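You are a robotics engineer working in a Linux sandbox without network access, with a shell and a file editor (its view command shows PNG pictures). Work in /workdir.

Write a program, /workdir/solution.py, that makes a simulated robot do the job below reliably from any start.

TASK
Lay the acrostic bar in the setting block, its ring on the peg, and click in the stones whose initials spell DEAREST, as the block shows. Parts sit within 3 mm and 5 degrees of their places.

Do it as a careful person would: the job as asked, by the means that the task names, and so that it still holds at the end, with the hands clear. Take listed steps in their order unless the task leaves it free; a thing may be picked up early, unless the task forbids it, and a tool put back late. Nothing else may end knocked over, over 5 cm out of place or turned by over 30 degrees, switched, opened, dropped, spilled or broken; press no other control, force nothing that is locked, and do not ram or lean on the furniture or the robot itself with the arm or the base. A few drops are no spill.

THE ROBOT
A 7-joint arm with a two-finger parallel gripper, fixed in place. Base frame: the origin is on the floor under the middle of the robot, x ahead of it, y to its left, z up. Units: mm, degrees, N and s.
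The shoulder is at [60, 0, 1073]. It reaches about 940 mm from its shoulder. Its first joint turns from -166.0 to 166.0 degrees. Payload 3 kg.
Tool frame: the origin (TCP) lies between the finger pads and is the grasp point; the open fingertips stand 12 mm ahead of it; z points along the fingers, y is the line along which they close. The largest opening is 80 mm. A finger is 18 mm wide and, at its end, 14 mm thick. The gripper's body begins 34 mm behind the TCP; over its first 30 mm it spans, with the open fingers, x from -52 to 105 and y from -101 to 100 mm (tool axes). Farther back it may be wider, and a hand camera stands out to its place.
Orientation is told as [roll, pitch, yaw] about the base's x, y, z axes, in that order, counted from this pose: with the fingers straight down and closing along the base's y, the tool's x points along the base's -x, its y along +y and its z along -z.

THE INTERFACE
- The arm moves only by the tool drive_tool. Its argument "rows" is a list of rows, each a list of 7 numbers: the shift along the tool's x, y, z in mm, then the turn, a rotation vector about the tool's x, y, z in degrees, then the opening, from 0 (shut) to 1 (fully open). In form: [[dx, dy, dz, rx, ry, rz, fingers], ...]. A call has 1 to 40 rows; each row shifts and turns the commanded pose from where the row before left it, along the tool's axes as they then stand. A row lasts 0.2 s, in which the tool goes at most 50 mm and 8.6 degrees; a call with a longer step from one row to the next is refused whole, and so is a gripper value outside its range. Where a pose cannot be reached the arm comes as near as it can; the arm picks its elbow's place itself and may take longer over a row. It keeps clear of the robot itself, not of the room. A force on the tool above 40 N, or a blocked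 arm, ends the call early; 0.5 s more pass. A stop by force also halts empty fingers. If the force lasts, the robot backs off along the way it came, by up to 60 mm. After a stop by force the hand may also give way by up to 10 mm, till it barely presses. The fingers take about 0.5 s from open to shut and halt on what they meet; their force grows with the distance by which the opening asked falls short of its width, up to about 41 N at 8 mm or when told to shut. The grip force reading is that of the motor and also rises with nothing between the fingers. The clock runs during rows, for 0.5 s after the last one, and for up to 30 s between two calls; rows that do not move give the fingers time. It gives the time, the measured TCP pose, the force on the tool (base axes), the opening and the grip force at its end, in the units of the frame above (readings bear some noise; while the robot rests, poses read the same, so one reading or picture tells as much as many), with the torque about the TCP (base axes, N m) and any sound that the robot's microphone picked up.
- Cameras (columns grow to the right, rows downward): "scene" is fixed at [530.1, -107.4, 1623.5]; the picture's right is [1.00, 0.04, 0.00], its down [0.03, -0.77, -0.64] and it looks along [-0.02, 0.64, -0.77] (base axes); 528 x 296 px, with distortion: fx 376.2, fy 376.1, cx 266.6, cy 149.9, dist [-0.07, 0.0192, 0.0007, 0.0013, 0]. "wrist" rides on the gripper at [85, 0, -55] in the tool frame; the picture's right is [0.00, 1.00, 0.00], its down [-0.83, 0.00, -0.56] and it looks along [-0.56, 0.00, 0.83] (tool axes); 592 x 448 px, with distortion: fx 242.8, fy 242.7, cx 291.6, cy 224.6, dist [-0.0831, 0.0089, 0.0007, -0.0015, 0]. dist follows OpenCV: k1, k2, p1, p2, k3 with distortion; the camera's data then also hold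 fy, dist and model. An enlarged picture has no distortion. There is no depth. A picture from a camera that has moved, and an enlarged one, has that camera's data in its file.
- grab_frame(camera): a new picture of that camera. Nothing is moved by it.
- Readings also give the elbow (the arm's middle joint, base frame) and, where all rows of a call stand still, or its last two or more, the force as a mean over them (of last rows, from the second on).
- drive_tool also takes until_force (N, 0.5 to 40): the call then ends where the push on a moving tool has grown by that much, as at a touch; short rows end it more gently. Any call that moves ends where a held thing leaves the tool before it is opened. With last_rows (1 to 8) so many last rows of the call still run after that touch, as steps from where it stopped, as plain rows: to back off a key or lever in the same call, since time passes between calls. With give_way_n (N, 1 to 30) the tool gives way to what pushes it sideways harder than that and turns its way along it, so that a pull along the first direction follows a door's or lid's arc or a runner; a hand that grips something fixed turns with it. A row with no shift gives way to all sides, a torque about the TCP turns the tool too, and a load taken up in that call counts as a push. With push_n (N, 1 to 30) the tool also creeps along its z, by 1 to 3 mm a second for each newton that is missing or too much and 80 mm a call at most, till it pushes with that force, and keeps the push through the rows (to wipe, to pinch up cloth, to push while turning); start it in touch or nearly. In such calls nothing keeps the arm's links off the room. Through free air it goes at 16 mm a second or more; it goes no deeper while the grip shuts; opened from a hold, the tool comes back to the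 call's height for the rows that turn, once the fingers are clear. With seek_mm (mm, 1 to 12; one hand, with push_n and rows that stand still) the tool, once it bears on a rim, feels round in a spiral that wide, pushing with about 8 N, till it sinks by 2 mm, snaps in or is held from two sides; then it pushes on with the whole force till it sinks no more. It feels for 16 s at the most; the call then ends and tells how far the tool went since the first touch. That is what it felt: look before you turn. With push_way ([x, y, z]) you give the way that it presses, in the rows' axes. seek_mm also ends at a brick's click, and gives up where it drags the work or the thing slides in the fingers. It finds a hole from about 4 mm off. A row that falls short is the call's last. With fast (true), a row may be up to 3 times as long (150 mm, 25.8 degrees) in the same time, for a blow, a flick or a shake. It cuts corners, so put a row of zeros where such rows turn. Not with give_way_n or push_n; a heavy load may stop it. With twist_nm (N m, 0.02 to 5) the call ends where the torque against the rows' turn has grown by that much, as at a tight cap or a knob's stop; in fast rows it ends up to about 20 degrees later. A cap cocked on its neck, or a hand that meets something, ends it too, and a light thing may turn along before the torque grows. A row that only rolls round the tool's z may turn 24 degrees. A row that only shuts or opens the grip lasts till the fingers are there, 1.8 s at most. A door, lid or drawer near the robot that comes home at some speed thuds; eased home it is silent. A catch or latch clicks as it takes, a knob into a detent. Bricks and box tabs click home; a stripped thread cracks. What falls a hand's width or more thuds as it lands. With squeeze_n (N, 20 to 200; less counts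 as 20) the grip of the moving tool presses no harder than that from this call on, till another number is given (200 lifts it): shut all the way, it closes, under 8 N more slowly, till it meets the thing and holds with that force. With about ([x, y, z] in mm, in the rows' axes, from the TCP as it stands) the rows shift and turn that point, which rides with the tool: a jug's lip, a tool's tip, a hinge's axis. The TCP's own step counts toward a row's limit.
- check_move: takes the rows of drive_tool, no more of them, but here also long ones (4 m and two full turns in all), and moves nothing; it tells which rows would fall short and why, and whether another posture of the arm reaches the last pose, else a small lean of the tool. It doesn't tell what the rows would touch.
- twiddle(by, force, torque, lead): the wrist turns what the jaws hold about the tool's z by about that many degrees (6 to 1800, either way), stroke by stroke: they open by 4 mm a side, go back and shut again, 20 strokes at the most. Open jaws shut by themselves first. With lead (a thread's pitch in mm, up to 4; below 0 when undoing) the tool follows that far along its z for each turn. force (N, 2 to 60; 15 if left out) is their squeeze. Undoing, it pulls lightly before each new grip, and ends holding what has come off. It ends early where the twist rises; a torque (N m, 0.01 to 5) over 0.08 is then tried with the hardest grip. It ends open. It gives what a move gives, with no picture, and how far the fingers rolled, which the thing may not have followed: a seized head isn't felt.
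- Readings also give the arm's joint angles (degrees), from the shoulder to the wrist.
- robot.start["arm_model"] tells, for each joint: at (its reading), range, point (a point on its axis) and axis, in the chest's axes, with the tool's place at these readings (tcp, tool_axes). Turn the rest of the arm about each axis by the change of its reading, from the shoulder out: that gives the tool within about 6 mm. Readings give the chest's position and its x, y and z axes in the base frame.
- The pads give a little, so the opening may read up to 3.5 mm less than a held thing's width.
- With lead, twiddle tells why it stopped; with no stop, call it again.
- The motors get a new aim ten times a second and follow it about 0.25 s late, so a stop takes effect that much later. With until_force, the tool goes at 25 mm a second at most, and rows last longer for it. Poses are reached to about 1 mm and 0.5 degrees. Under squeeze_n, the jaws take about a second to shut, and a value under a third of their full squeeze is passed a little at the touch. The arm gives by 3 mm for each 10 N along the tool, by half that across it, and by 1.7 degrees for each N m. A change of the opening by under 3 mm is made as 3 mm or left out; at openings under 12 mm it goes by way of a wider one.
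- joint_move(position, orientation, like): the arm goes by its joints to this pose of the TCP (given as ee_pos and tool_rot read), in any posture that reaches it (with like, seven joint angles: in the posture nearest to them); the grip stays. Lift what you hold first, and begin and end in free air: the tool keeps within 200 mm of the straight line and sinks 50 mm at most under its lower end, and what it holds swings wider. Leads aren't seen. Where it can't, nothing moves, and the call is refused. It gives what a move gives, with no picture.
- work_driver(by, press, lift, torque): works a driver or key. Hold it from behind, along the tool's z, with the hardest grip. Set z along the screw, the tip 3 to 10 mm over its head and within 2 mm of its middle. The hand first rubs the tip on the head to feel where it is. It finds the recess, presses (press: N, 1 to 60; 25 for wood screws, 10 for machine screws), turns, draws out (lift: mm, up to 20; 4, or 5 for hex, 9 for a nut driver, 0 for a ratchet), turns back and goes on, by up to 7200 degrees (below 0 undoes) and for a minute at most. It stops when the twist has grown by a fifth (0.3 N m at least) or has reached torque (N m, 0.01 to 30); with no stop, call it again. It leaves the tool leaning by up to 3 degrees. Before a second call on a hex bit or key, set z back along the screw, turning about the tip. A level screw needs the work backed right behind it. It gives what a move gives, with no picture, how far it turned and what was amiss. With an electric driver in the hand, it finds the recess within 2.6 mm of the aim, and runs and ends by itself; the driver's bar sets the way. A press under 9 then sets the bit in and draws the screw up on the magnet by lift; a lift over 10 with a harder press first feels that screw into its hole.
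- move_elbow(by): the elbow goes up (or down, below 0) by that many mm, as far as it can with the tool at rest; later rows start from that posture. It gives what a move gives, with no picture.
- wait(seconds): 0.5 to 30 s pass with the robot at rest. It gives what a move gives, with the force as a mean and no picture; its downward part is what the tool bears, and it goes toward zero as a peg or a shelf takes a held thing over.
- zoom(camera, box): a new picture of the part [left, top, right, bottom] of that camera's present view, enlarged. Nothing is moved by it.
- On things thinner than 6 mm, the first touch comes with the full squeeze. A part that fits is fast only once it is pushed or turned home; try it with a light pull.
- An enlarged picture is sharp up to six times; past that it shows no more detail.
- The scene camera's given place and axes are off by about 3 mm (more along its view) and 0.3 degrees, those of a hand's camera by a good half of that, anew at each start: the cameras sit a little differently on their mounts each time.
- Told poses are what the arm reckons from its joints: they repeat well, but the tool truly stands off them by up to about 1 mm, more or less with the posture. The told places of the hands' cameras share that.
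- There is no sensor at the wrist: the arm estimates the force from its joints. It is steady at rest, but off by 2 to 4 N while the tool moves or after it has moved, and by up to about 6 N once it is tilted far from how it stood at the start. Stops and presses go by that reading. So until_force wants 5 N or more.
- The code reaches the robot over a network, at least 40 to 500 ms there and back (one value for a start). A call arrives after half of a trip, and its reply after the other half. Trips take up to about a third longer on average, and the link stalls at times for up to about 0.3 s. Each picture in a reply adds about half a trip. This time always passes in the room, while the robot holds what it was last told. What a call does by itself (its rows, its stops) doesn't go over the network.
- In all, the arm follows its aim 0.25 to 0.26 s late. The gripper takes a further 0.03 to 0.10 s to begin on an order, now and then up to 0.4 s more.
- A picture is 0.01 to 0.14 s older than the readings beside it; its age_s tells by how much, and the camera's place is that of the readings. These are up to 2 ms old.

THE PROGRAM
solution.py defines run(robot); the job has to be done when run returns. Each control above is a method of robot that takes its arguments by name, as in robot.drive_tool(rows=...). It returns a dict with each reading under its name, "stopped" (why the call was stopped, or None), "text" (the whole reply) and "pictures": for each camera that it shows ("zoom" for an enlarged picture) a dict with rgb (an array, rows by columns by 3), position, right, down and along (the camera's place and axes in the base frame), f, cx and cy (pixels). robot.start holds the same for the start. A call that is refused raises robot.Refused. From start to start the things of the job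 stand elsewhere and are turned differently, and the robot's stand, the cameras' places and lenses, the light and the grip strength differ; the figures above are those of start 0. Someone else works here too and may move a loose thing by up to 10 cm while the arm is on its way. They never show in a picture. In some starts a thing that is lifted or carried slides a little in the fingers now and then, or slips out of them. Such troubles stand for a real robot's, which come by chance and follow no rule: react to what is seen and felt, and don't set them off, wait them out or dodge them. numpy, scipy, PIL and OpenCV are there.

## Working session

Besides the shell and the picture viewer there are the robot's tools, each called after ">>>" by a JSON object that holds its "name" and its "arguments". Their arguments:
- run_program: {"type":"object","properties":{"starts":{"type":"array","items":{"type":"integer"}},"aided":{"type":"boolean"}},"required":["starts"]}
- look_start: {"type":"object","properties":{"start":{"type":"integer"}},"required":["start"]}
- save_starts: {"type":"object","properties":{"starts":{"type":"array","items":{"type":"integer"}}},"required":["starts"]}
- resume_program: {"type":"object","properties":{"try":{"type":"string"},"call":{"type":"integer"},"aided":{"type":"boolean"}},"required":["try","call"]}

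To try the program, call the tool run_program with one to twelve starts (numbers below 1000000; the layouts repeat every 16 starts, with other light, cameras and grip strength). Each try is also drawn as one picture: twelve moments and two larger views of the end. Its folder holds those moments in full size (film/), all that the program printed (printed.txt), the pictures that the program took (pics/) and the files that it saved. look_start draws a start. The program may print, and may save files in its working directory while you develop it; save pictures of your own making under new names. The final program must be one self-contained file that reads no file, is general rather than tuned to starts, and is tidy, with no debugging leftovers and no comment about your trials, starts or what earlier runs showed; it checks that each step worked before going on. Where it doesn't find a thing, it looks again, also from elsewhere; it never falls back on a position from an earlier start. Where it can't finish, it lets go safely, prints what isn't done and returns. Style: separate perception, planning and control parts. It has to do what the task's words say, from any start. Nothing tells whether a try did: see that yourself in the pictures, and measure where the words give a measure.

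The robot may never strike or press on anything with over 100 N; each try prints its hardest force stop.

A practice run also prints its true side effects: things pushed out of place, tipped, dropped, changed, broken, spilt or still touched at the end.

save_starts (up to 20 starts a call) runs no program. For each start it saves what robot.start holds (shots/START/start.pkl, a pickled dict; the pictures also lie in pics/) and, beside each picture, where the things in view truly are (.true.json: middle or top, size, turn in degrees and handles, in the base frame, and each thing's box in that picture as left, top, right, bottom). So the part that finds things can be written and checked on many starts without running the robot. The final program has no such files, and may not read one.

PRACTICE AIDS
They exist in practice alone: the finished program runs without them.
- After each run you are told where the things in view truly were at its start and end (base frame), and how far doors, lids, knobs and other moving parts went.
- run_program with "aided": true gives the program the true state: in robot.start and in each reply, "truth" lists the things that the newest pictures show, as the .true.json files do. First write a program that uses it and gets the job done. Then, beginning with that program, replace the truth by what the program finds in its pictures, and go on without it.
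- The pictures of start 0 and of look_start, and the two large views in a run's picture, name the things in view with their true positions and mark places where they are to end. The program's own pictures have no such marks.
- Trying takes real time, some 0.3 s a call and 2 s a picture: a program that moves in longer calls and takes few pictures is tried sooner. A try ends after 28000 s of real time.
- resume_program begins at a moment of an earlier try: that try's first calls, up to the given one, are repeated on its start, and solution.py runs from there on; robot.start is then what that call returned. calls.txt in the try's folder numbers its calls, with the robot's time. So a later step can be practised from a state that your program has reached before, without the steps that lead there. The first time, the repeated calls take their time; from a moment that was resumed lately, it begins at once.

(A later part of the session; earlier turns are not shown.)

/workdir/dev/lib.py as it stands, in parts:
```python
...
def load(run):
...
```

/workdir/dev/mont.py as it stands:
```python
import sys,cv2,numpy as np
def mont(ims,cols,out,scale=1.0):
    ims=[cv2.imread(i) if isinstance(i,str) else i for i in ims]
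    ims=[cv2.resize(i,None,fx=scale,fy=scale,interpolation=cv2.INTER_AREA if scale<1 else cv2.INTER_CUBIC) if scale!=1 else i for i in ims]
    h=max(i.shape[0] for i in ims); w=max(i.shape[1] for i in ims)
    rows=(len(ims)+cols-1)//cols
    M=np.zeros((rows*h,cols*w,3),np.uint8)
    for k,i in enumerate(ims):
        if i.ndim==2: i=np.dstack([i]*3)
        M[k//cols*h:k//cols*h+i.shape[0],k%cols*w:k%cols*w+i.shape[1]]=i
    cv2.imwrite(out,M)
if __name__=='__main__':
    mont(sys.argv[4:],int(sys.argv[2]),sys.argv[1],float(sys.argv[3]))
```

```bash
cd /workdir/runs; grep -B14 -A6 "SETBACK" 010_start161/out.txt | cut -c1-250; python3 - <<'E'
import sys; sys.path.insert(0,'/workdir/dev')
from lib import *
C=load('010_start161')
for i,(n,kw,r) in enumerate(C):
    if r.get('stopped') and 'left' in r['stopped']: print(i,r['text']); print(len(kw['rows']), np.round(kw['rows'],1)[:24].tolist())
E
```

```text
 #115 zoom
measure [682.84, 299.74, 768.73] 92.24 159.45 0.53 amethyst ('ameth', [684.0, 300.0, 767.0], 90, -109.0)
grasp [-20.55, -10.0, 0.0] 585.46 36.24 False 23.0
 #116 18  [678.9, 301.8, 816.9] [-0.1, -10.2, -20.5] w 22.7 0.0 F [-0.1, -0.2, -0.8] t 168.1 
 #117 zoom
measure [682.71, 300.16, 768.58] 92.32 161.26 0.62 amethyst ('ameth', [684.0, 300.0, 767.0], 90, -109.0)
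 #118 4 {'until_force': 8.0} [678.5, 300.5, 792.1] [-0.1, -10.1, -20.6] w 22.7 0.1 F [-2.0, -1.4, -1.5] t 170.0 
 #119 3 {'until_force': 8.0} [678.6, 302.8, 783.7] [-0.1, -10.1, -20.6] w 22.7 0.0 F [-0.4, -0.3, -1.3] t 171.2 
 #120 3 {'until_force': 8.0} [678.9, 301.8, 776.5] [0.3, -9.9, -20.6] w 22.7 0.0 F [-0.6, 0.3, 0.3] t 172.4 
 #121 2  [678.9, 301.8, 776.6] [0.3, -9.9, -20.6] w 13.6 31.1 F [-0.6, 0.2, 0.2] t 173.6 
place [681.62, 302.49, 777.82] [125.72, 36.24, 0.0]
 #122 33  [681.2, 301.4, 820.5] [0.5, 15.3, 58.5] w 0.0 24.1 F [-1.3, -0.2, -1.9] t 178.3 ['stopped in row 21: the held thing left the tool; the commanded pose is now the measured one']
 #123 2  [681.1, 301.5, 820.6] [0.5, 15.3, 58.4] w 23.1 0.0 F [-1.6, -0.1, -1.8] t 179.5 
 #124 4  [681.2, 301.1, 844.9] [0.5, 15.3, 58.4] w 23.1 0.0 F [-1.9, -0.7, -3.3] t 180.9 
SETBACK stopped on the way: stopped in row 21: the held thing left the tool; the commanded pose is now the measured one
 #125 16  [677.6, 303.3, 832.8] [0.0, 12.3, 165.9] w 60.1 0.1 F [-1.4, 0.4, 0.1] t 184.7 
 #126 zoom
measure [676.31, 290.9, 769.13] 107.09 46.14 0.14 diamond ('ameth', [653.0, 270.0, 769.0], 0, -115.0)
 #127 13  [681.5, 298.2, 832.2] [0.3, 4.9, 85.8] w 60.1 0.1 F [-1.2, 0.6, 0.8] t 188.3 
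 #128 zoom
measure [682.0, 290.23, 769.1] 122.22 -141.07 0.08 diamond ('ameth', [653.0, 270.0, 769.0], 0, -115.0)
122 t: 178.3
ee_pos: [681.2, 301.4, 820.5]
tool_rot: [0.5, 15.3, 58.5]
wrist_force: [-1.3, -0.2, -1.9]
moment: [-0.14, -0.13, -0.1]
width: 0.0
grasp_force: 24.1
joint angles: [31.6, 51.0, -5.4, 76.5, -3.4, 66.0, -29.0]
elbow: [317.0, 148.9, 1208.0]
joints allow a turn about the tool's z of: [160.0, -200.0]
chest position: [0.1, 0.2, 1073.0]
chest axes: [[1.0, 0.0, -0.0001], [0.0, 1.0, -0.0001], [0.0001, 0.0001, 1.0]]
stopped in row 21: the held thing left the tool; the commanded pose is now the measured one
33 [[-1.8, 0.1, -10.3, -0.0, 0.0, 0.0, 0.0], [-1.8, 0.1, -10.3, 0.0, 0.0, 0.0, 0.0], [-1.8, 0.1, -10.3, 0.0, 0.0, 0.0, 0.0], [-1.8, 0.1, -10.3, 0.0, 0.0, 0.0, 0.0], [0.0, 0.0, 0.0, 0.0, -0.0, -0.0, 0.0], [-0.1, 0.1, -0.0, -0.8, 1.7, -5.2, 0.0], [-0.1, 0.1, -0.1, -0.7, 1.7, -5.2, 0.0], [-0.1, 0.0, -0.2, -0.5, 1.7, -5.2, 0.0], [-0.1, 0.0, -0.2, -0.4, 1.7, -5.2, 0.0], [-0.1, 0.0, -0.2, -0.2, 1.7, -5.2, 0.0], [-0.1, 0.0, -0.2, -0.1, 1.7, -5.2, 0.0], [-0.1, 0.0, -0.2, 0.1, 1.7, -5.2, 0.0], [-0.1, -0.0, -0.1, 0.2, 1.7, -5.2, 0.0], [-0.1, -0.0, -0.1, 0.4, 1.7, -5.2, 0.0], [-0.1, -0.0, -0.1, 0.5, 1.7, -5.2, 0.0], [-0.1, -0.0, -0.1, 0.7, 1.7, -5.2, 0.0], [-0.1, -0.0, -0.1, 0.8, 1.7, -5.2, 0.0], [-0.1, -0.0, -0.1, 1.0, 1.7, -5.1, 0.0], [-0.1, -0.1, -0.1, 1.1, 1.7, -5.1, 0.0], [-0.1, -0.1, -0.1, 1.3, 1.7, -5.1, 0.0], [-0.1, -0.1, -0.0, 1.4, 1.7, -5.0, 0.0], [-0.1, -0.1, -0.0, 1.6, 1.7, -5.0, 0.0], [-0.1, -0.1, -0.0, 1.7, 1.7, -4.9, 0.0], [-0.1, -0.1, 0.0, 1.8, 1.7, -4.9, 0.0]]
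```

```bash
cd /workdir; ls; ls dev; wc -l dev/p*.py; cat dev.sh final.sh 2>/dev/null; cat dev/dev.sh dev/final.sh 2>/dev/null
```

```text
__pycache__
dev
pics
runs
shots
solution.py
start0
tmp
a1.py
a10.py
a11.py
a12.py
a13.py
a14.py
a2.py
a3.py
a4.py
a5.py
a6.py
a7.py
a8.py
a9.py
base.py
build.sh
dev.sh
devtail.py
e1.py
e2.py
e3.py
final.sh
lib.py
mont.py
old_arm0.py
p0_head.py
p1_models.py
p2_view.py
p3_block.py
p4_things.py
p5_plan.py
p6_grasp.py
p7_arm.py
p8_job.py
util.py
  103 dev/p0_head.py
  145 dev/p1_models.py
  191 dev/p2_view.py
   95 dev/p3_block.py
  214 dev/p4_things.py
  175 dev/p5_plan.py
  187 dev/p6_grasp.py
   95 dev/p7_arm.py
  461 dev/p8_job.py
 1666 total
#!/bin/bash
cd /workdir/dev; cat p[0-8]*.py devtail.py > ../solution.py; python3 -m py_compile ../solution.py
#!/bin/bash
cd /workdir/dev; cat p[0-8]*.py | grep -v '#D$' > ../solution.py; python3 -m py_compile ../solution.py
```

```bash
cd /workdir/dev; cat p0_head.py p1_models.py p2_view.py
```

```text
"""Lay the acrostic bar in the setting block and click in the stones D-E-A-R-E-S-T.

The file has four parts: geometry and part models, perception, planning, control.
Lengths are in mm, angles in degrees, forces in N; the frame is the robot's base.
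"""
import itertools
import math
from dataclasses import dataclass, field, replace
from functools import cached_property, lru_cache

import cv2
import numpy as np
from scipy.optimize import least_squares
from scipy.spatial.transform import Rotation

# ======================================================================
# Geometry
# ======================================================================

UP = np.array([0.0, 0.0, 1.0])
FINGERS_DOWN = np.diag([-1.0, 1.0, -1.0])


def unit(v):
    return v / np.maximum(np.linalg.norm(v, axis=-1, keepdims=True), 1e-9)


def turn(axis, angle):
    """Matrix of a turn about 'x', 'y' or 'z'."""
    c, s = math.cos(math.radians(angle)), math.sin(math.radians(angle))
    return np.array({"x": [[1, 0, 0], [0, c, -s], [0, s, c]],
                     "y": [[c, 0, s], [0, 1, 0], [-s, 0, c]],
                     "z": [[c, -s, 0], [s, c, 0], [0, 0, 1]]}[axis], float)


def spin(vector):
    """Matrix of a rotation vector."""
    return Rotation.from_rotvec(vector, degrees=True).as_matrix()


def wrap(angle):
    return (angle + 180.0) % 360.0 - 180.0


def bearing(v):
    return math.degrees(math.atan2(v[1], v[0]))


def angle_between(a, b):
    return math.degrees(math.acos(np.clip(unit(a) @ unit(b), -1.0, 1.0)))


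def axes_along(z):
    """Some right-handed axes whose third one is z."""
    z = unit(np.asarray(z, float))
    x = unit(np.cross(np.eye(3)[np.argmin(abs(z))], z))
    return np.stack([x, np.cross(z, x), z], 1)


@dataclass
class Pose:
    """A rigid frame: origin p, and axes as the columns of R."""
    p: np.ndarray
    R: np.ndarray

    def __call__(self, points):
        return np.asarray(points, float) @ self.R.T + self.p

    def __matmul__(self, other):
        return Pose(self(other.p), self.R @ other.R)

    def local(self, points):
        return (np.asarray(points, float) - self.p) @ self.R

    def inverse(self):
        return Pose(-self.p @ self.R, self.R.T)

    def shifted(self, offset):
        return Pose(self.p + offset, self.R)

    def nudged(self, step):
        """Shifted and turned by six numbers given in its own axes."""
        return self @ Pose(np.asarray(step[:3], float), spin(step[3:6]))

    @property
    def axis(self):
        return self.R[:, 2]

    @property
    def yaw(self):
        return bearing(self.R[:, 0])

    @property
    def lean(self):
        return angle_between(self.axis, UP)


def level_pose(p, yaw):
    return Pose(np.array(p, float), turn("z", yaw))


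IDENTITY = level_pose((0, 0, 0), 0)


# ======================================================================
# Part models
# ======================================================================

WORD = ("diamond", "emerald", "amethyst", "ruby", "emerald", "sapphire", "topaz")
PITCH = 23.0
ROW = np.array([(PITCH * (i - 3), 0.0, 0.0) for i in range(len(WORD))])

# Stone: origin in the middle of the cup, z from the pin to the gem.
CUP_HALF = 4.0
PIN_LENGTH = 5.0
STONE_PROFILE = np.array([(-9.0, 1.9), (-7.9, 2.95), (-4.0, 2.95), (-3.95, 7.5),   # (z, radius)
                          (3.45, 7.5), (4.2, 6.6), (6.85, 5.25), (8.05, 3.45)])


def circle(centre, radius, count):
    """Points and tangents of a level circle."""
    a = (np.arange(count) + 0.5) * 2 * np.pi / count
    out = np.stack([np.cos(a), np.sin(a), 0 * a], 1)
    return centre + radius * out, np.cross(UP, out)


def segment(a, b, count):
    """Points and tangents of a straight edge."""
    a, b = np.array(a, float), np.array(b, float)
    t = (np.arange(count)[:, None] + 0.5) / count
    return a + t * (b - a), np.tile(unit(b - a), (count, 1))


def joined(edges):
    return tuple(np.concatenate(part) for part in zip(*edges))


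def in_sight_on_stone(points, eye):
    """Which points of a stone are not hidden by the stone itself."""
    path = points[:, None] + np.linspace(0.7, 18, 30)[:, None] * unit(eye - points)[:, None]
    radius = np.interp(path[..., 2], *STONE_PROFILE.T, left=0, right=0)
    return ~(np.hypot(path[..., 0], path[..., 1]) < radius - 0.12).any(1)


def stone_edges(eye):
    """The rims and the outline of a stone that show from eye (stone frame)."""
    edges = [circle(UP * z, radius, count)
             for (z, radius), count in zip(STONE_PROFILE, (16, 16, 24, 40, 40, 36, 20, 24))]
    toward = math.atan2(eye[1], eye[0])
    for i, count in ((1, 4), (3, 7), (5, 2), (6, 1)):
        (z0, r0), (z1, r1) = STONE_PROFILE[i:i + 2]
        cosine = (r0 + (eye[2] - z0) * (r1 - r0) / (z1 - z0)) / max(np.hypot(*eye[:2]), 1e-6)
        if abs(cosine) < 1:
            for a in toward + math.acos(cosine) * np.array([1, -1]):
                out = np.array([math.cos(a), math.sin(a), 0])
                edges.append(segment(r0 * out + z0 * UP, r1 * out + z1 * UP, count))
    points, tangents = joined(edges)
    seen = in_sight_on_stone(points, eye)
    return points[seen], tangents[seen]


def stone_surface(eye, heights):
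    """Points on a stone's side at these heights that face eye (stone frame)."""
    points, normals = [], []
    for z in heights:
        below, radius, above = np.interp(z + np.array([-0.1, 0, 0.1]), *STONE_PROFILE.T)
        ring, tangents = circle(z * UP, radius, 20)
        points.append(ring)
        normals.append(unit(np.cross(tangents, UP) + UP * (below - above) / 0.2))
    points, normals = np.concatenate(points), np.concatenate(normals)
    points = points[(normals * unit(eye - points)).sum(1) > 0.3]
    return points[in_sight_on_stone(points, eye)]


def stone_metal(eye):
    """Points of a stone's golden cup and pin that show from eye."""
    if eye[2] < -0.3 * np.linalg.norm(eye):
        ends = np.concatenate([circle(-4 * UP, radius, 16)[0] for radius in (4.0, 6.0)])
    else:
        ends = circle(3.85 * UP, 7.1, 20)[0]
    return np.concatenate([stone_surface(eye, (-6.0, -2.5, 0.0, 2.5)), ends[in_sight_on_stone(ends, eye)]])


def stone_gem(eye):
    """Points of a stone's gem that show from eye."""
    points = stone_surface(eye, (4.9, 5.6, 6.3, 7.4))
    if eye[2] > 0.3 * np.linalg.norm(eye):
        points = np.concatenate([points] + [circle(8.05 * UP, radius, 12)[0] for radius in (1.2, 2.6)])
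    return points


def resting_height(lean):
    """How high the cup's middle is when a stone leans that much on a level top."""
    heights, radii = STONE_PROFILE.T
    return float(np.max(radii * math.sin(math.radians(lean)) - heights * math.cos(math.radians(lean))))


# The leans in which a stone can rest: on its pin, on pin and cup, on its side, on the gem's
# flank, on the gem's top.
RESTING_LEANS = (0.0, 46.0, 90.0, 132.0, 180.0)


# Block: origin at the middle dot of its legend, x from D to T, y toward the bar's bed.
BLOCK_HEIGHT = 18.0
BLOCK_MIDDLE = (-1.0, 19.4)
BLOCK_HALF = (106.0, 35.0)
PEG = np.array([-90.0, 31.5, 9.0])
DOT_RADIUS = 4.15


def legend_edges(_eye):
    return joined([circle(dot, DOT_RADIUS, 24) for dot in ROW[1:]])


# Bar: origin on its top at the middle socket, the ring toward -x.
BAR_HALF = (86.0, 12.0)
BAR_THICKNESS = 6.0
RING = np.array([-95.0, 0.0, -2.0])
BAR_ON_BLOCK = level_pose((PEG[0] - RING[0], PEG[1], BAR_THICKNESS), 0)


def bar_edges(eye, filled=()):
    """The edges of the bar that show from eye (bar frame), without the filled sockets."""
    x, y = BAR_HALF
    edges = [segment((-x, y, 0), (x, y, 0), 50), segment((-x, -y, 0), (x, -y, 0), 50),
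             segment((x, -y, 0), (x, y, 0), 10), circle(RING, 3.5, 20)]
    rim, tangents = circle(RING, 9.4, 40)
    edges.append((rim[rim[:, 0] < -x - 3], tangents[rim[:, 0] < -x - 3]))
    edges += [circle(socket, 4.4, 20) for i, socket in enumerate(ROW) if i not in filled]
    return joined(edges)


# The rest on which the bar lies at first.
REST_HALF = (65.0, 12.0)
REST_HEIGHT = 11.0

# Stone stand: origin in the middle of its top, the name strip toward -y.
STAND_HALF = (164.0, 20.0)
STAND_HEIGHT = 10.0
STAND_STRIP = (-18.5, -9.0)


def stand_edges(_eye):
    x, y = STAND_HALF
    return joined([segment((-x, v, 0), (x, v, 0), 30) for v in (*STAND_STRIP, y)]
                  + [segment((u, -y, 0), (u, y, 0), 10) for u in (-x, x)]
                  + [circle((36.0 * i, 5.0, 0), 3.1, 10) for i in range(-4, 5)])


# ======================================================================
# Perception: pictures and edge fitting
# ======================================================================

EDGE_STEP = 0.03    # a step of this share of the brightness counts as half an edge


class View:
    """One picture with the camera that took it."""

    def __init__(self, picture, mount=IDENTITY):
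        self.rgb = np.ascontiguousarray(picture["rgb"], np.uint8)
        axes = np.stack([picture[k] for k in ("right", "down", "along")], 1).astype(float)
        self.told = Pose(np.array(picture["position"], float), axes)
        self.pose = self.told @ mount
        self.focal = np.array([picture["f"], picture.get("fy", picture["f"])], float)
        self.centre = np.array([picture["cx"], picture["cy"]], float)
        self.dist = np.array(picture.get("dist", np.zeros(5)), float)
        self.size = np.array(self.rgb.shape[1::-1])

    def project(self, points, pose=None):
        local = (pose or self.pose).local(points)
        flat = np.clip(local[..., :2] / np.maximum(local[..., 2:], 1e-3), -2.2, 2.2)
        if self.dist.any():
            k1, k2, p1, p2, k3 = self.dist
            x, y = flat[..., 0], flat[..., 1]
            r = x * x + y * y
            gain = 1 + r * (k1 + r * (k2 + r * k3))
            flat = np.stack([x * gain + 2 * p1 * x * y + p2 * (r + 2 * x * x),
                             y * gain + 2 * p2 * x * y + p1 * (r + 2 * y * y)], -1)
        return flat * self.focal + self.centre

    def rays(self, pixels):
        flat = (np.asarray(pixels, float) - self.centre) / self.focal
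        if self.dist.any():
            flat = cv2.undistortPoints(flat.reshape(-1, 1, 2), np.eye(3), self.dist).reshape(flat.shape)
        return unit(np.concatenate([flat, np.ones_like(flat[..., :1])], -1) @ self.pose.R.T)

    def at_height(self, pixels, z):
        rays = self.rays(pixels)
        return self.pose.p + rays * (z - self.pose.p[2]) / rays[..., 2:]

    def scale(self, points):
        """Pixels per mm at these points."""
        return self.focal[0] / np.maximum(self.pose.local(points)[..., 2], 1.0)

    def holds(self, pixels, margin=1.0):
        return ((pixels >= margin) & (pixels <= self.size - 1 - margin)).all(-1)

    def sample(self, pixels, image):
        return cv2.remap(image, pixels.astype(np.float32), None, cv2.INTER_LINEAR,
                         borderMode=cv2.BORDER_REPLICATE)

    @cached_property
    def smooth(self):
        return cv2.GaussianBlur(self.rgb.astype(np.float32), (0, 0), 1.0)

    @cached_property
    def opponent(self):
        """Brightness and two colour differences, in which edges are sought."""
        return self.smooth @ np.float32([[1 / 3, 1, 0], [1 / 3, -1, 1], [1 / 3, 0, -1]])

    @cached_property
    def features(self):
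        """Log brightness, redness and yellowness; the last two without the colour cast."""
        r, g, b = np.moveaxis(np.log(self.smooth + 10.0), -1, 0)
        features = np.stack([(r + g + b) / 3, r - g, g - b], -1)
        usual = np.median(features[::4, ::4, 1:].reshape(-1, 2), axis=0)
        features[..., 1:] -= 0.7 * np.clip(usual, -0.1, 0.2)
        return features

    @cached_property
    def gold(self):
        """Near 1 on gold, near 0 on wood, steel and paper."""
        redness, yellowness = self.features[..., 1], self.features[..., 2]
        return np.clip((yellowness - redness - 0.12) / 0.25, 0, 1) * (redness > -0.2)

    @cached_property
    def edge_maps(self):
        """For each of eight directions, how clearly a sharp edge faces that way."""
        fine, broad = self.opponent, cv2.GaussianBlur(self.opponent, (0, 0), 3.0)
        gx, gy = (cv2.Sobel(fine - broad, cv2.CV_32F, *d) / 4 for d in ((1, 0), (0, 1)))
        along, across = (gx * gx - gy * gy).sum(2), 2 * (gx * gy).sum(2)
        energy = np.hypot(along, across) + 1e-6
        strength = energy / (energy + (EDGE_STEP * (broad[..., 0] + 25)) ** 2)
        return [strength * np.maximum((along * math.cos(a) + across * math.sin(a)) / energy, 0) ** 2
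                for a in np.arange(8) * np.pi / 4]


def edge_pixels(view, points, tangents):
    """Where model edges fall in a picture, with their normals there."""
    pixels = view.project(points)
    along = unit(view.project(points + 0.1 * tangents) - pixels)
    return pixels, along[:, ::-1] * (1, -1)


def find_edges(view, points, tangents, reach):
    """Searches across model edges for the nearest sharp step in the picture.

    Returns the pixels found, the normals searched along, and each step's strength (0 to 1).
    """
    pixels, normals = edge_pixels(view, points, tangents)
    span = max(2.0, reach * float(np.median(view.scale(points))))
    steps = np.arange(-math.ceil(span) - 5, math.ceil(span) + 5.1, 0.5)
    lines = pixels[:, None] + steps[:, None] * normals[:, None]
    sideways = normals[:, None, ::-1] * (1.5, -1.5)
    profile = sum(view.sample(lines + k * sideways, view.opponent) for k in (-1, 0, 1)) / 3
    fine = np.linalg.norm(profile[:, 12:-8] - profile[:, 8:-12], axis=2)
    broad = np.linalg.norm(profile[:, 20:] - profile[:, :-20], axis=2) / 5
    sharp = np.maximum(fine - broad, 0) / (profile[:, 10:-10, 0] + 25)
    steps = steps[10:-10]
    merit = np.sqrt(sharp) * np.exp(-0.5 * (steps / span) ** 2)
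    merit[:, 1:-1] *= (fine[:, 1:-1] >= fine[:, 2:]) & (fine[:, 1:-1] >= fine[:, :-2])
    rows, best = np.arange(len(points)), 1 + merit[:, 1:-1].argmax(1)
    before, peak, after = (fine[rows, best + k] for k in (-1, 0, 1))
    offset = steps[best] + np.clip(0.25 * (after - before) / (2 * peak - before - after + 1e-6), -0.5, 0.5)
    strength = sharp[rows, best] ** 2 * (merit[rows, best] > 0)
    strength = strength / (strength + EDGE_STEP ** 2) * view.holds(pixels, 4)
    return pixels + offset[:, None] * normals, normals, strength


def slide_to_edges(view, edges_from, poses, span, gold_from=None):
    """Slides each guessed pose level, by up to span, to where its edges fit best.

    gold_from(eye) may give model points that should look golden.
    Returns (score, pose) pairs, the best first.
    """
    scale = float(view.scale(poses[0].p))
    stride = max(1, round(0.35 * scale))
    reach = stride * math.ceil(span * scale / stride)
    slack = np.ones((2 * stride - 1, 2 * stride - 1), np.uint8)
    maps = [cv2.GaussianBlur(cv2.dilate(m, slack), (0, 0), 0.7 * stride) for m in view.edge_maps]
    maps = [np.pad(m, reach) for m in maps + [view.gold]]

    def summed(pixels, layers):
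        total = np.zeros((2 * reach // stride + 1,) * 2, np.float32)
        shown = view.holds(pixels)
        for (u, v), layer in zip(np.rint(pixels[shown]).astype(int), layers[shown]):
            total += maps[layer][v:v + 2 * reach + 1:stride, u:u + 2 * reach + 1:stride]
        return total / max(len(pixels), 1)

    results = []
    for pose in poses:
        eye = pose.local(view.pose.p)
        points, tangents = edges_from(eye)
        pixels, normals = edge_pixels(view, pose(points), tangents @ pose.R.T)
        score = summed(pixels, np.rint(np.arctan2(normals[:, 1], normals[:, 0]) * 8 / np.pi).astype(int) % 8)
        if gold_from:
            pixels = view.project(pose(gold_from(eye)))
            score += 0.3 * summed(pixels, np.full(len(pixels), 8))
        v, u = np.unravel_index(score.argmax(), score.shape)
        middle = view.project(pose.p) + stride * np.array([u, v]) - reach
        results.append((float(score.max()), Pose(view.at_height(middle, pose.p[2]), pose.R)))
    return sorted(results, key=lambda result: -result[0])


def fit_edges(views, edges_from, pose, prior=None, reaches=(1.5, 1.0, 0.6, 0.4, 0.4)):
    """Moves a model till its edges lie on those in the pictures.

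    edges_from(eye) gives the model's edges as seen from eye; prior(pose) gives further
    residuals in mm. Returns the pose and the share of the edges that the pictures bear out.
    """
    support = 0.0
    for reach in reaches:
        matches = []
        for view in views:
            points, tangents = edges_from(pose.local(view.pose.p))
            placed = pose(points)
            matches.append((view, points, view.scale(placed), view.holds(view.project(placed), 4),
                            *find_edges(view, placed, tangents @ pose.R.T, reach)))

        def misfit(trial):
            return np.concatenate([((view.project(trial(points)) - found) * normals).sum(1) / scale
                                   for view, points, scale, _, found, normals, _ in matches]
                                  + [prior(trial) if prior else []])

        strength = np.concatenate([m[-1] for m in matches])
        error = misfit(pose)
        slope = np.stack([(misfit(pose.nudged(d)) - error) / 0.01 for d in 0.01 * np.eye(6)], 1)
        step, weight, count = np.zeros(6), np.ones(len(error)), len(strength)
        for _ in range(6):
            left = (error + slope @ step)[:count]
            weight[:count] = strength / (1 + (left / (0.4 * reach)) ** 2) ** 2
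            normal = slope.T @ (slope * weight[:, None]) + np.diag([0.02] * 3 + [0.002] * 3)
            step = -np.linalg.solve(normal, slope.T @ (error * weight))
        pose = pose.nudged(step)
        shown = sum(m[3].sum() for m in matches)
        support = float((strength * np.exp(-(left / 0.3) ** 2)).sum() / max(shown, 0.3 * count))
    return pose, support
```

```bash
cd /workdir/dev; cat p3_block.py p4_things.py
```

```text
# ======================================================================
# Perception: colours, the setting block, the hand camera's mount
# ======================================================================

# Direction of each colour in the plane of redness and yellowness.
HUES = {"ruby": -8.0, "coral": 30.0, "topaz": 78.0, "emerald": 155.0, "sapphire": -112.0, "amethyst": -56.0}


def hue_and_chroma(features):
    redness, yellowness = features[..., 1], features[..., 2]
    return np.degrees(np.arctan2(yellowness, redness)), np.hypot(redness, yellowness)


def blobs(mask, least_area):
    """Centres and areas of the connected parts of a mask."""
    _, _, stats, centres = cv2.connectedComponentsWithStats(mask.astype(np.uint8))
    keep = stats[1:, cv2.CC_STAT_AREA] >= least_area
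    return centres[1:][keep], stats[1:, cv2.CC_STAT_AREA][keep]


def find_legend(view):
    """The block's pose from the row of coloured dots on its legend, or None."""
    hue, chroma = hue_and_chroma(view.features)
    below = view.pose.p[2] - 1.0
    spots = {}
    for name in set(WORD[1:]):
        centres, _ = blobs((chroma > 0.4) & (abs(wrap(hue - HUES[name])) < 24), 6)
        if not len(centres):
            return None
        centres = centres[view.rays(centres)[:, 2] < -0.2]
        spots[name] = view.at_height(centres, below)[:, :2] - view.pose.p[:2]
    if min(map(len, spots.values())) == 0:
        return None
    best, least = None, 1.5
    for first, second in itertools.permutations(spots["emerald"], 2):
        depth = 3 * PITCH / np.linalg.norm(second - first)
        if not 60 < depth < 1500:
            continue
        row = []
        for i, name in enumerate(WORD[1:]):
            gaps = np.linalg.norm(spots[name] - (first + (second - first) * i / 3), axis=1)
            row.append(spots[name][gaps.argmin()])
        row = np.array(row)
        slope, middle = np.polyfit(ROW[1:, 0], row, 1)
        depth = 1 / np.linalg.norm(slope)
        error = np.linalg.norm(row - middle - ROW[1:, :1] * slope, axis=1).max() * depth
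        if error < least:
            least, best = error, level_pose(view.pose.p + depth * np.append(middle, -1), bearing(slope))
    return best


def stays_level(weight):
    return lambda pose: weight * pose.axis[:2]


def turned_like(known):
    """A prior that keeps a fit's z axis and, more loosely, its height."""
    return lambda pose: np.append(200 * (pose.axis - known.axis), 0.5 * (pose.p[2] - known.p[2]))


def placed_like(known):
    """A prior that lets a fit shift a little, mostly level."""
    return lambda pose: np.append(200 * (pose.R - known.R).ravel(), (1.0, 1.0, 3.0) * (pose.p - known.p))


def sight_legend(view):
    """Pixels of the legend's dots in a close view, to a fraction of a pixel, or None."""
    block = find_legend(view)
    if block is None:
        return None
    block, support = fit_edges([view], legend_edges, block, stays_level(30.0), (1.0, 0.6, 0.4, 0.4))
    return (block, view.project(block(ROW[1:]))) if support > 0.5 else None


def calibrate(sightings):
    """The hand camera's true mount and the block's pose, from sightings of the legend.

    Returns them with the remaining misfit in mm.
    """
    _, guess, _ = sightings[0]

    def unpack(x):
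        return IDENTITY.nudged(x[:6]), level_pose(guess.p + x[6:9], guess.yaw + x[9])

    def misfit(x):
        mount, block = unpack(x)
        dots = block(ROW[1:])
        errors = [(view.project(dots, view.told @ mount) - pixels) / view.scale(dots)[:, None]
                  for view, _, pixels in sightings]
        return np.concatenate([np.ravel(errors), 0.15 * x[:3], 1.5 * x[3:6]])

    fit = least_squares(misfit, np.zeros(10), loss="soft_l1", f_scale=0.5)
    return *unpack(fit.x), float(np.sqrt(np.mean(fit.fun[:-6] ** 2)))


# ======================================================================
# Perception: the bar, the stand and the stones
# ======================================================================

def inside(pose, half, points, margin=0.0):
    """Which points lie over a rectangle."""
    return (abs(pose.local(points)[..., :2]) <= np.add(half, margin)).all(-1)


def top_view(views, layer_of, middle, z, ignore=()):
    """Lays the pictures onto a level plane, in cells of 2 mm.

    Returns the mean of layer_of(view) and the cells' places; ignore holds rectangles to blank.
    """
    steps = np.arange(-500.0, 500.0, 2.0)
    x, y = np.meshgrid(middle[0] + steps, middle[1] + steps)
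    cells = np.stack([x, y, np.full_like(x, z)], -1)
    total, count = np.zeros(x.shape, np.float32), np.zeros(x.shape, np.float32)
    for view in views:
        pixels = view.project(cells)
        shown = view.holds(pixels)
        total += shown * view.sample(pixels, layer_of(view))
        count += shown
    for pose, half in ignore:
        total[inside(pose, half, cells, 6.0)] = 0
    return total / np.maximum(count, 1), cells


def best_match(layer, cells, pattern, radius, yaws):
    """Where and at which yaw pattern(x, y) agrees best with a top view: (agreement, pose)."""
    steps = np.arange(-radius, radius + 1, 2.0)
    offsets = np.stack(np.meshgrid(steps, steps), -1)
    best = (-np.inf, None)
    for yaw in yaws:
        kernel = pattern(*np.moveaxis(offsets @ turn("z", yaw)[:2, :2], -1, 0)).astype(np.float32)
        score = cv2.filter2D(layer, -1, kernel, borderType=cv2.BORDER_CONSTANT)
        if score.max() > best[0]:
            best = float(score.max()), level_pose(cells.reshape(-1, 3)[score.argmax()], yaw)
    return best


def contrast(light, dark):
    return light / light.sum() - dark / dark.sum()


def spot_bar(views, block):
    """The rough middle and direction of the golden bar, or None."""
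    def pattern(x, y):
        return contrast((abs(x) < 92) & (abs(y) < 12),
                        (abs(x) < 112) & (abs(y) < 24) & ((abs(x) > 98) | (abs(y) > 14)))

    layer, cells = top_view(views, lambda view: view.gold, block.p, block.p[2] - 2)
    score, pose = best_match(layer, cells, pattern, 116, np.arange(0, 180, 3.0))
    return pose if score > 0.25 else None


def find_bar(view, rough, heights, filled):
    """The bar's pose in a close view, given its rough middle and direction: (pose, support)."""
    def edges(eye):
        return bar_edges(eye, filled)

    guesses = [level_pose((*rough.p[:2], z), rough.yaw + flip + swing).nudged((9.0, 0, 0, 0, pitch, 0))
               for z in heights for flip in (0, 180) for swing in (-3, -1.5, 0, 1.5, 3) for pitch in (-6, 0, 6)]
    slid = slide_to_edges(view, edges, guesses, 16.0)
    return max((fit_edges([view], edges, pose, stays_level(8.0), (2.5, 1.5, 1.0, 0.6, 0.4, 0.4))
                for _, pose in slid[:5]), key=lambda fit: fit[1])


def refit_bar(view, bar, filled, prior=None):
    """The bar's pose in a view, starting from nearly the right one: (pose, support)."""
    return fit_edges([view], lambda eye: bar_edges(eye, filled), bar, prior, (2.0, 1.5, 1.0, 0.6, 0.4, 0.4))


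def find_held_bar(view, tool, expected, filled):
    """The pose, in the tool's frame, of the bar between the fingers: (pose, support)."""
    def between_pads(pose):
        return 100 * (tool.R.T @ pose.R)[1, ::2]

    guesses = [tool @ Pose(np.array([x, 0.0, 0.0]), turn("y", swing)) @ expected
               for x in (0, -3, 3, -6, 6) for swing in (0, -3, 3, -6, 6, -10, 10, -15, 15)]
    slid = slide_to_edges(view, lambda eye: bar_edges(eye, filled), guesses, 2.0)
    pose, support = max((refit_bar(view, guess, filled, between_pads) for _, guess in slid[:4]),
                        key=lambda fit: fit[1])
    return tool.inverse() @ pose, support


def lies_in_bed(bar, block):
    """Whether the bar lies flat between the block's guides with its ring on the peg."""
    ends = np.array([RING, (BAR_HALF[0], 0.0, 0.0)])
    off = block.local(bar(ends)) - BAR_ON_BLOCK(ends)
    return bool((abs(off) < (1.8, 1.8, 1.8)).all()) and angle_between(bar.axis, block.axis) < 4.5


def find_stand(views, block, bar):
    """The pose of the dark stone stand with its light name strip, or None."""
    def pattern(x, y):
        along = abs(x) < STAND_HALF[0]
        strip = along & (y > STAND_STRIP[0]) & (y < STAND_STRIP[1])
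        wood = along & (y > STAND_STRIP[1] + 1) & (y < STAND_HALF[1])
        ends = (abs(x) > STAND_HALF[0] + 2) & (abs(x) < STAND_HALF[0] + 14) & (abs(y) < STAND_HALF[1])
        return contrast(strip, wood) + 0.3 * contrast(ends, wood)

    def brightness(view):
        return np.clip(view.features[..., 0] - np.median(view.features[..., 0]), -0.8, 0.2)

    z = block.p[2] - BLOCK_HEIGHT + STAND_HEIGHT
    known = [(block.nudged((*BLOCK_MIDDLE, 0, 0, 0, 0)), BLOCK_HALF), (bar, (105.0, 12.0))]
    layer, cells = top_view(views, brightness, block.p, z, known)
    score, pose = best_match(layer, cells, pattern, 182, np.arange(0, 360, 2.0))
    if score < 0.35:
        return None
    pose, _ = fit_edges(views, stand_edges, pose, lambda p: np.append(200 * p.axis[:2], 10 * (p.p[2] - z)),
                        (4.0, 3.0, 2.0, 1.5, 1.0))
    return level_pose(pose.p, pose.yaw)


def gem_by_colour(features):
    """The kind of gem with these colours, or None if they are not vivid."""
    hue, chroma = hue_and_chroma(np.median(features, axis=0))
    return min(HUES, key=lambda name: abs(wrap(hue - HUES[name]))) if chroma > 0.35 else None


def spot_stones(view, z, golden, painted):
    """Golden or vivid patches of a stone's size: a list of (place, likely kind or None).

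    golden and painted hold the corners of known things whose gold or colours mean nothing.
    """
    def outside(things):
        mask = np.ones(view.gold.shape, np.uint8)
        for corners in things:
            cv2.fillConvexPoly(mask, cv2.convexHull(np.rint(view.project(corners)).astype(np.int32)), 0)
        return mask > 0

    hue, chroma = hue_and_chroma(view.features)
    gem = (chroma > 0.45) & ((abs(wrap(hue - 60)) > 50) | ((chroma > 0.8) & (hue < 45))) & outside(painted)
    mask = gem | ((view.gold > 0.5) & outside(golden) & outside(painted))
    gap = round(4 * float(view.scale(view.at_height(view.size / 2, z))))
    joined_up = cv2.morphologyEx(mask.astype(np.uint8), cv2.MORPH_CLOSE, np.ones((gap, gap), np.uint8))
    count, labels = cv2.connectedComponents(joined_up)
    found = []
    for label in range(1, count):
        part = (labels == label) & mask
        if part.sum() < 12:
            continue
        middle, sides, _ = cv2.minAreaRect(cv2.findNonZero(part.astype(np.uint8)))
        if not view.holds(np.array(middle), 0.6 * max(sides)) or view.rays(middle)[2] > -0.3:
            continue
        place = view.at_height(middle, z)
        scale = view.scale(place)
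        if 8 * scale < max(sides) < 40 * scale and part.sum() > 12 * scale ** 2:
            coloured = (part & gem).sum() > 25 * scale ** 2
            found.append((place, gem_by_colour(view.features[part & gem]) if coloured else None))
    return found


def stone_at(p, lean, toward):
    return Pose(np.array(p, float), turn("z", toward) @ turn("y", lean))


def metal_look(view, pose):
    """From 0 to 1: how much the cup of a stone at this pose looks like gold, and not like topaz."""
    points = stone_metal(pose.local(view.pose.p))
    if not len(points):
        return 0.0
    pixels = view.project(pose(points))[None]
    topaz = np.clip((view.sample(pixels, view.features)[..., 2] - 0.85) / 0.25, 0, 1)
    return min(1.0, view.sample(pixels, view.gold).mean() / 0.4) * (1.0 - float(topaz.mean()))


def gem_kind(view, pose):
    """The kind of the stone at this pose, or None if too little of its gem shows."""
    points = stone_gem(pose.local(view.pose.p))
    if len(points) < 20:
        return None
    colours = view.sample(view.project(pose(points))[None], view.features)[0]
    shade = np.median(colours[:, 0]) - np.median(view.features[..., 0])
    return gem_by_colour(colours) or ("diamond" if shade > -0.4 else "jet")


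def fit_stone(view, guesses, prior, span):
    """The best of the guessed stone poses, refined: (pose, merit from 0 to 1)."""
    slid = [guess for _, guess in slide_to_edges(view, stone_edges, guesses, span, stone_metal)]
    best_by_lean = {round(guess.lean / 30): guess for guess in reversed(slid[4:])}
    fits = [fit_edges([view], stone_edges, guess, prior) for guess in slid[:4] + list(best_by_lean.values())]
    return max(((pose, support * (0.5 + 0.5 * metal_look(view, pose))) for pose, support in fits),
               key=lambda fit: fit[1])


def find_stone(view, place, grounds, span):
    """The pose of the stone that lies near place on a top at one of these heights: (pose, merit)."""
    def on(ground):
        middle = view.at_height(view.project(place), ground + 8.5)
        guesses = [stone_at((*middle[:2], ground + resting_height(lean)), lean, toward)
                   for lean in RESTING_LEANS for toward in (range(0, 360, 20) if 0 < lean < 180 else (0,))]
        return fit_stone(view, guesses, lambda p: [0.7 * (p.p[2] - ground - resting_height(p.lean))], span)

    return max(map(on, grounds), key=lambda fit: fit[1])


def find_held_stone(view, tool, expected):
    """The pose, in the tool's frame, of the stone between the fingers: (pose, merit)."""
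    def between_pads(pose):
        held = tool.inverse() @ pose
        return np.append((0.4, 2.0, 0.4) * (held.p - expected.p), 60 * held.axis[1])

    guesses = [tool @ Pose(expected.p, turn("y", swing) @ expected.R) for swing in range(-60, 61, 10)]
    pose, merit = fit_stone(view, guesses, between_pads, 7.0)
    return tool.inverse() @ pose, merit


def find_set_stone(view, seat):
    """The pose of the stone that should stand at seat: (pose, merit)."""
    return fit_stone(view, [level_pose(seat, 0)], lambda p: 0.5 * (p.p - seat), 2.0)
```

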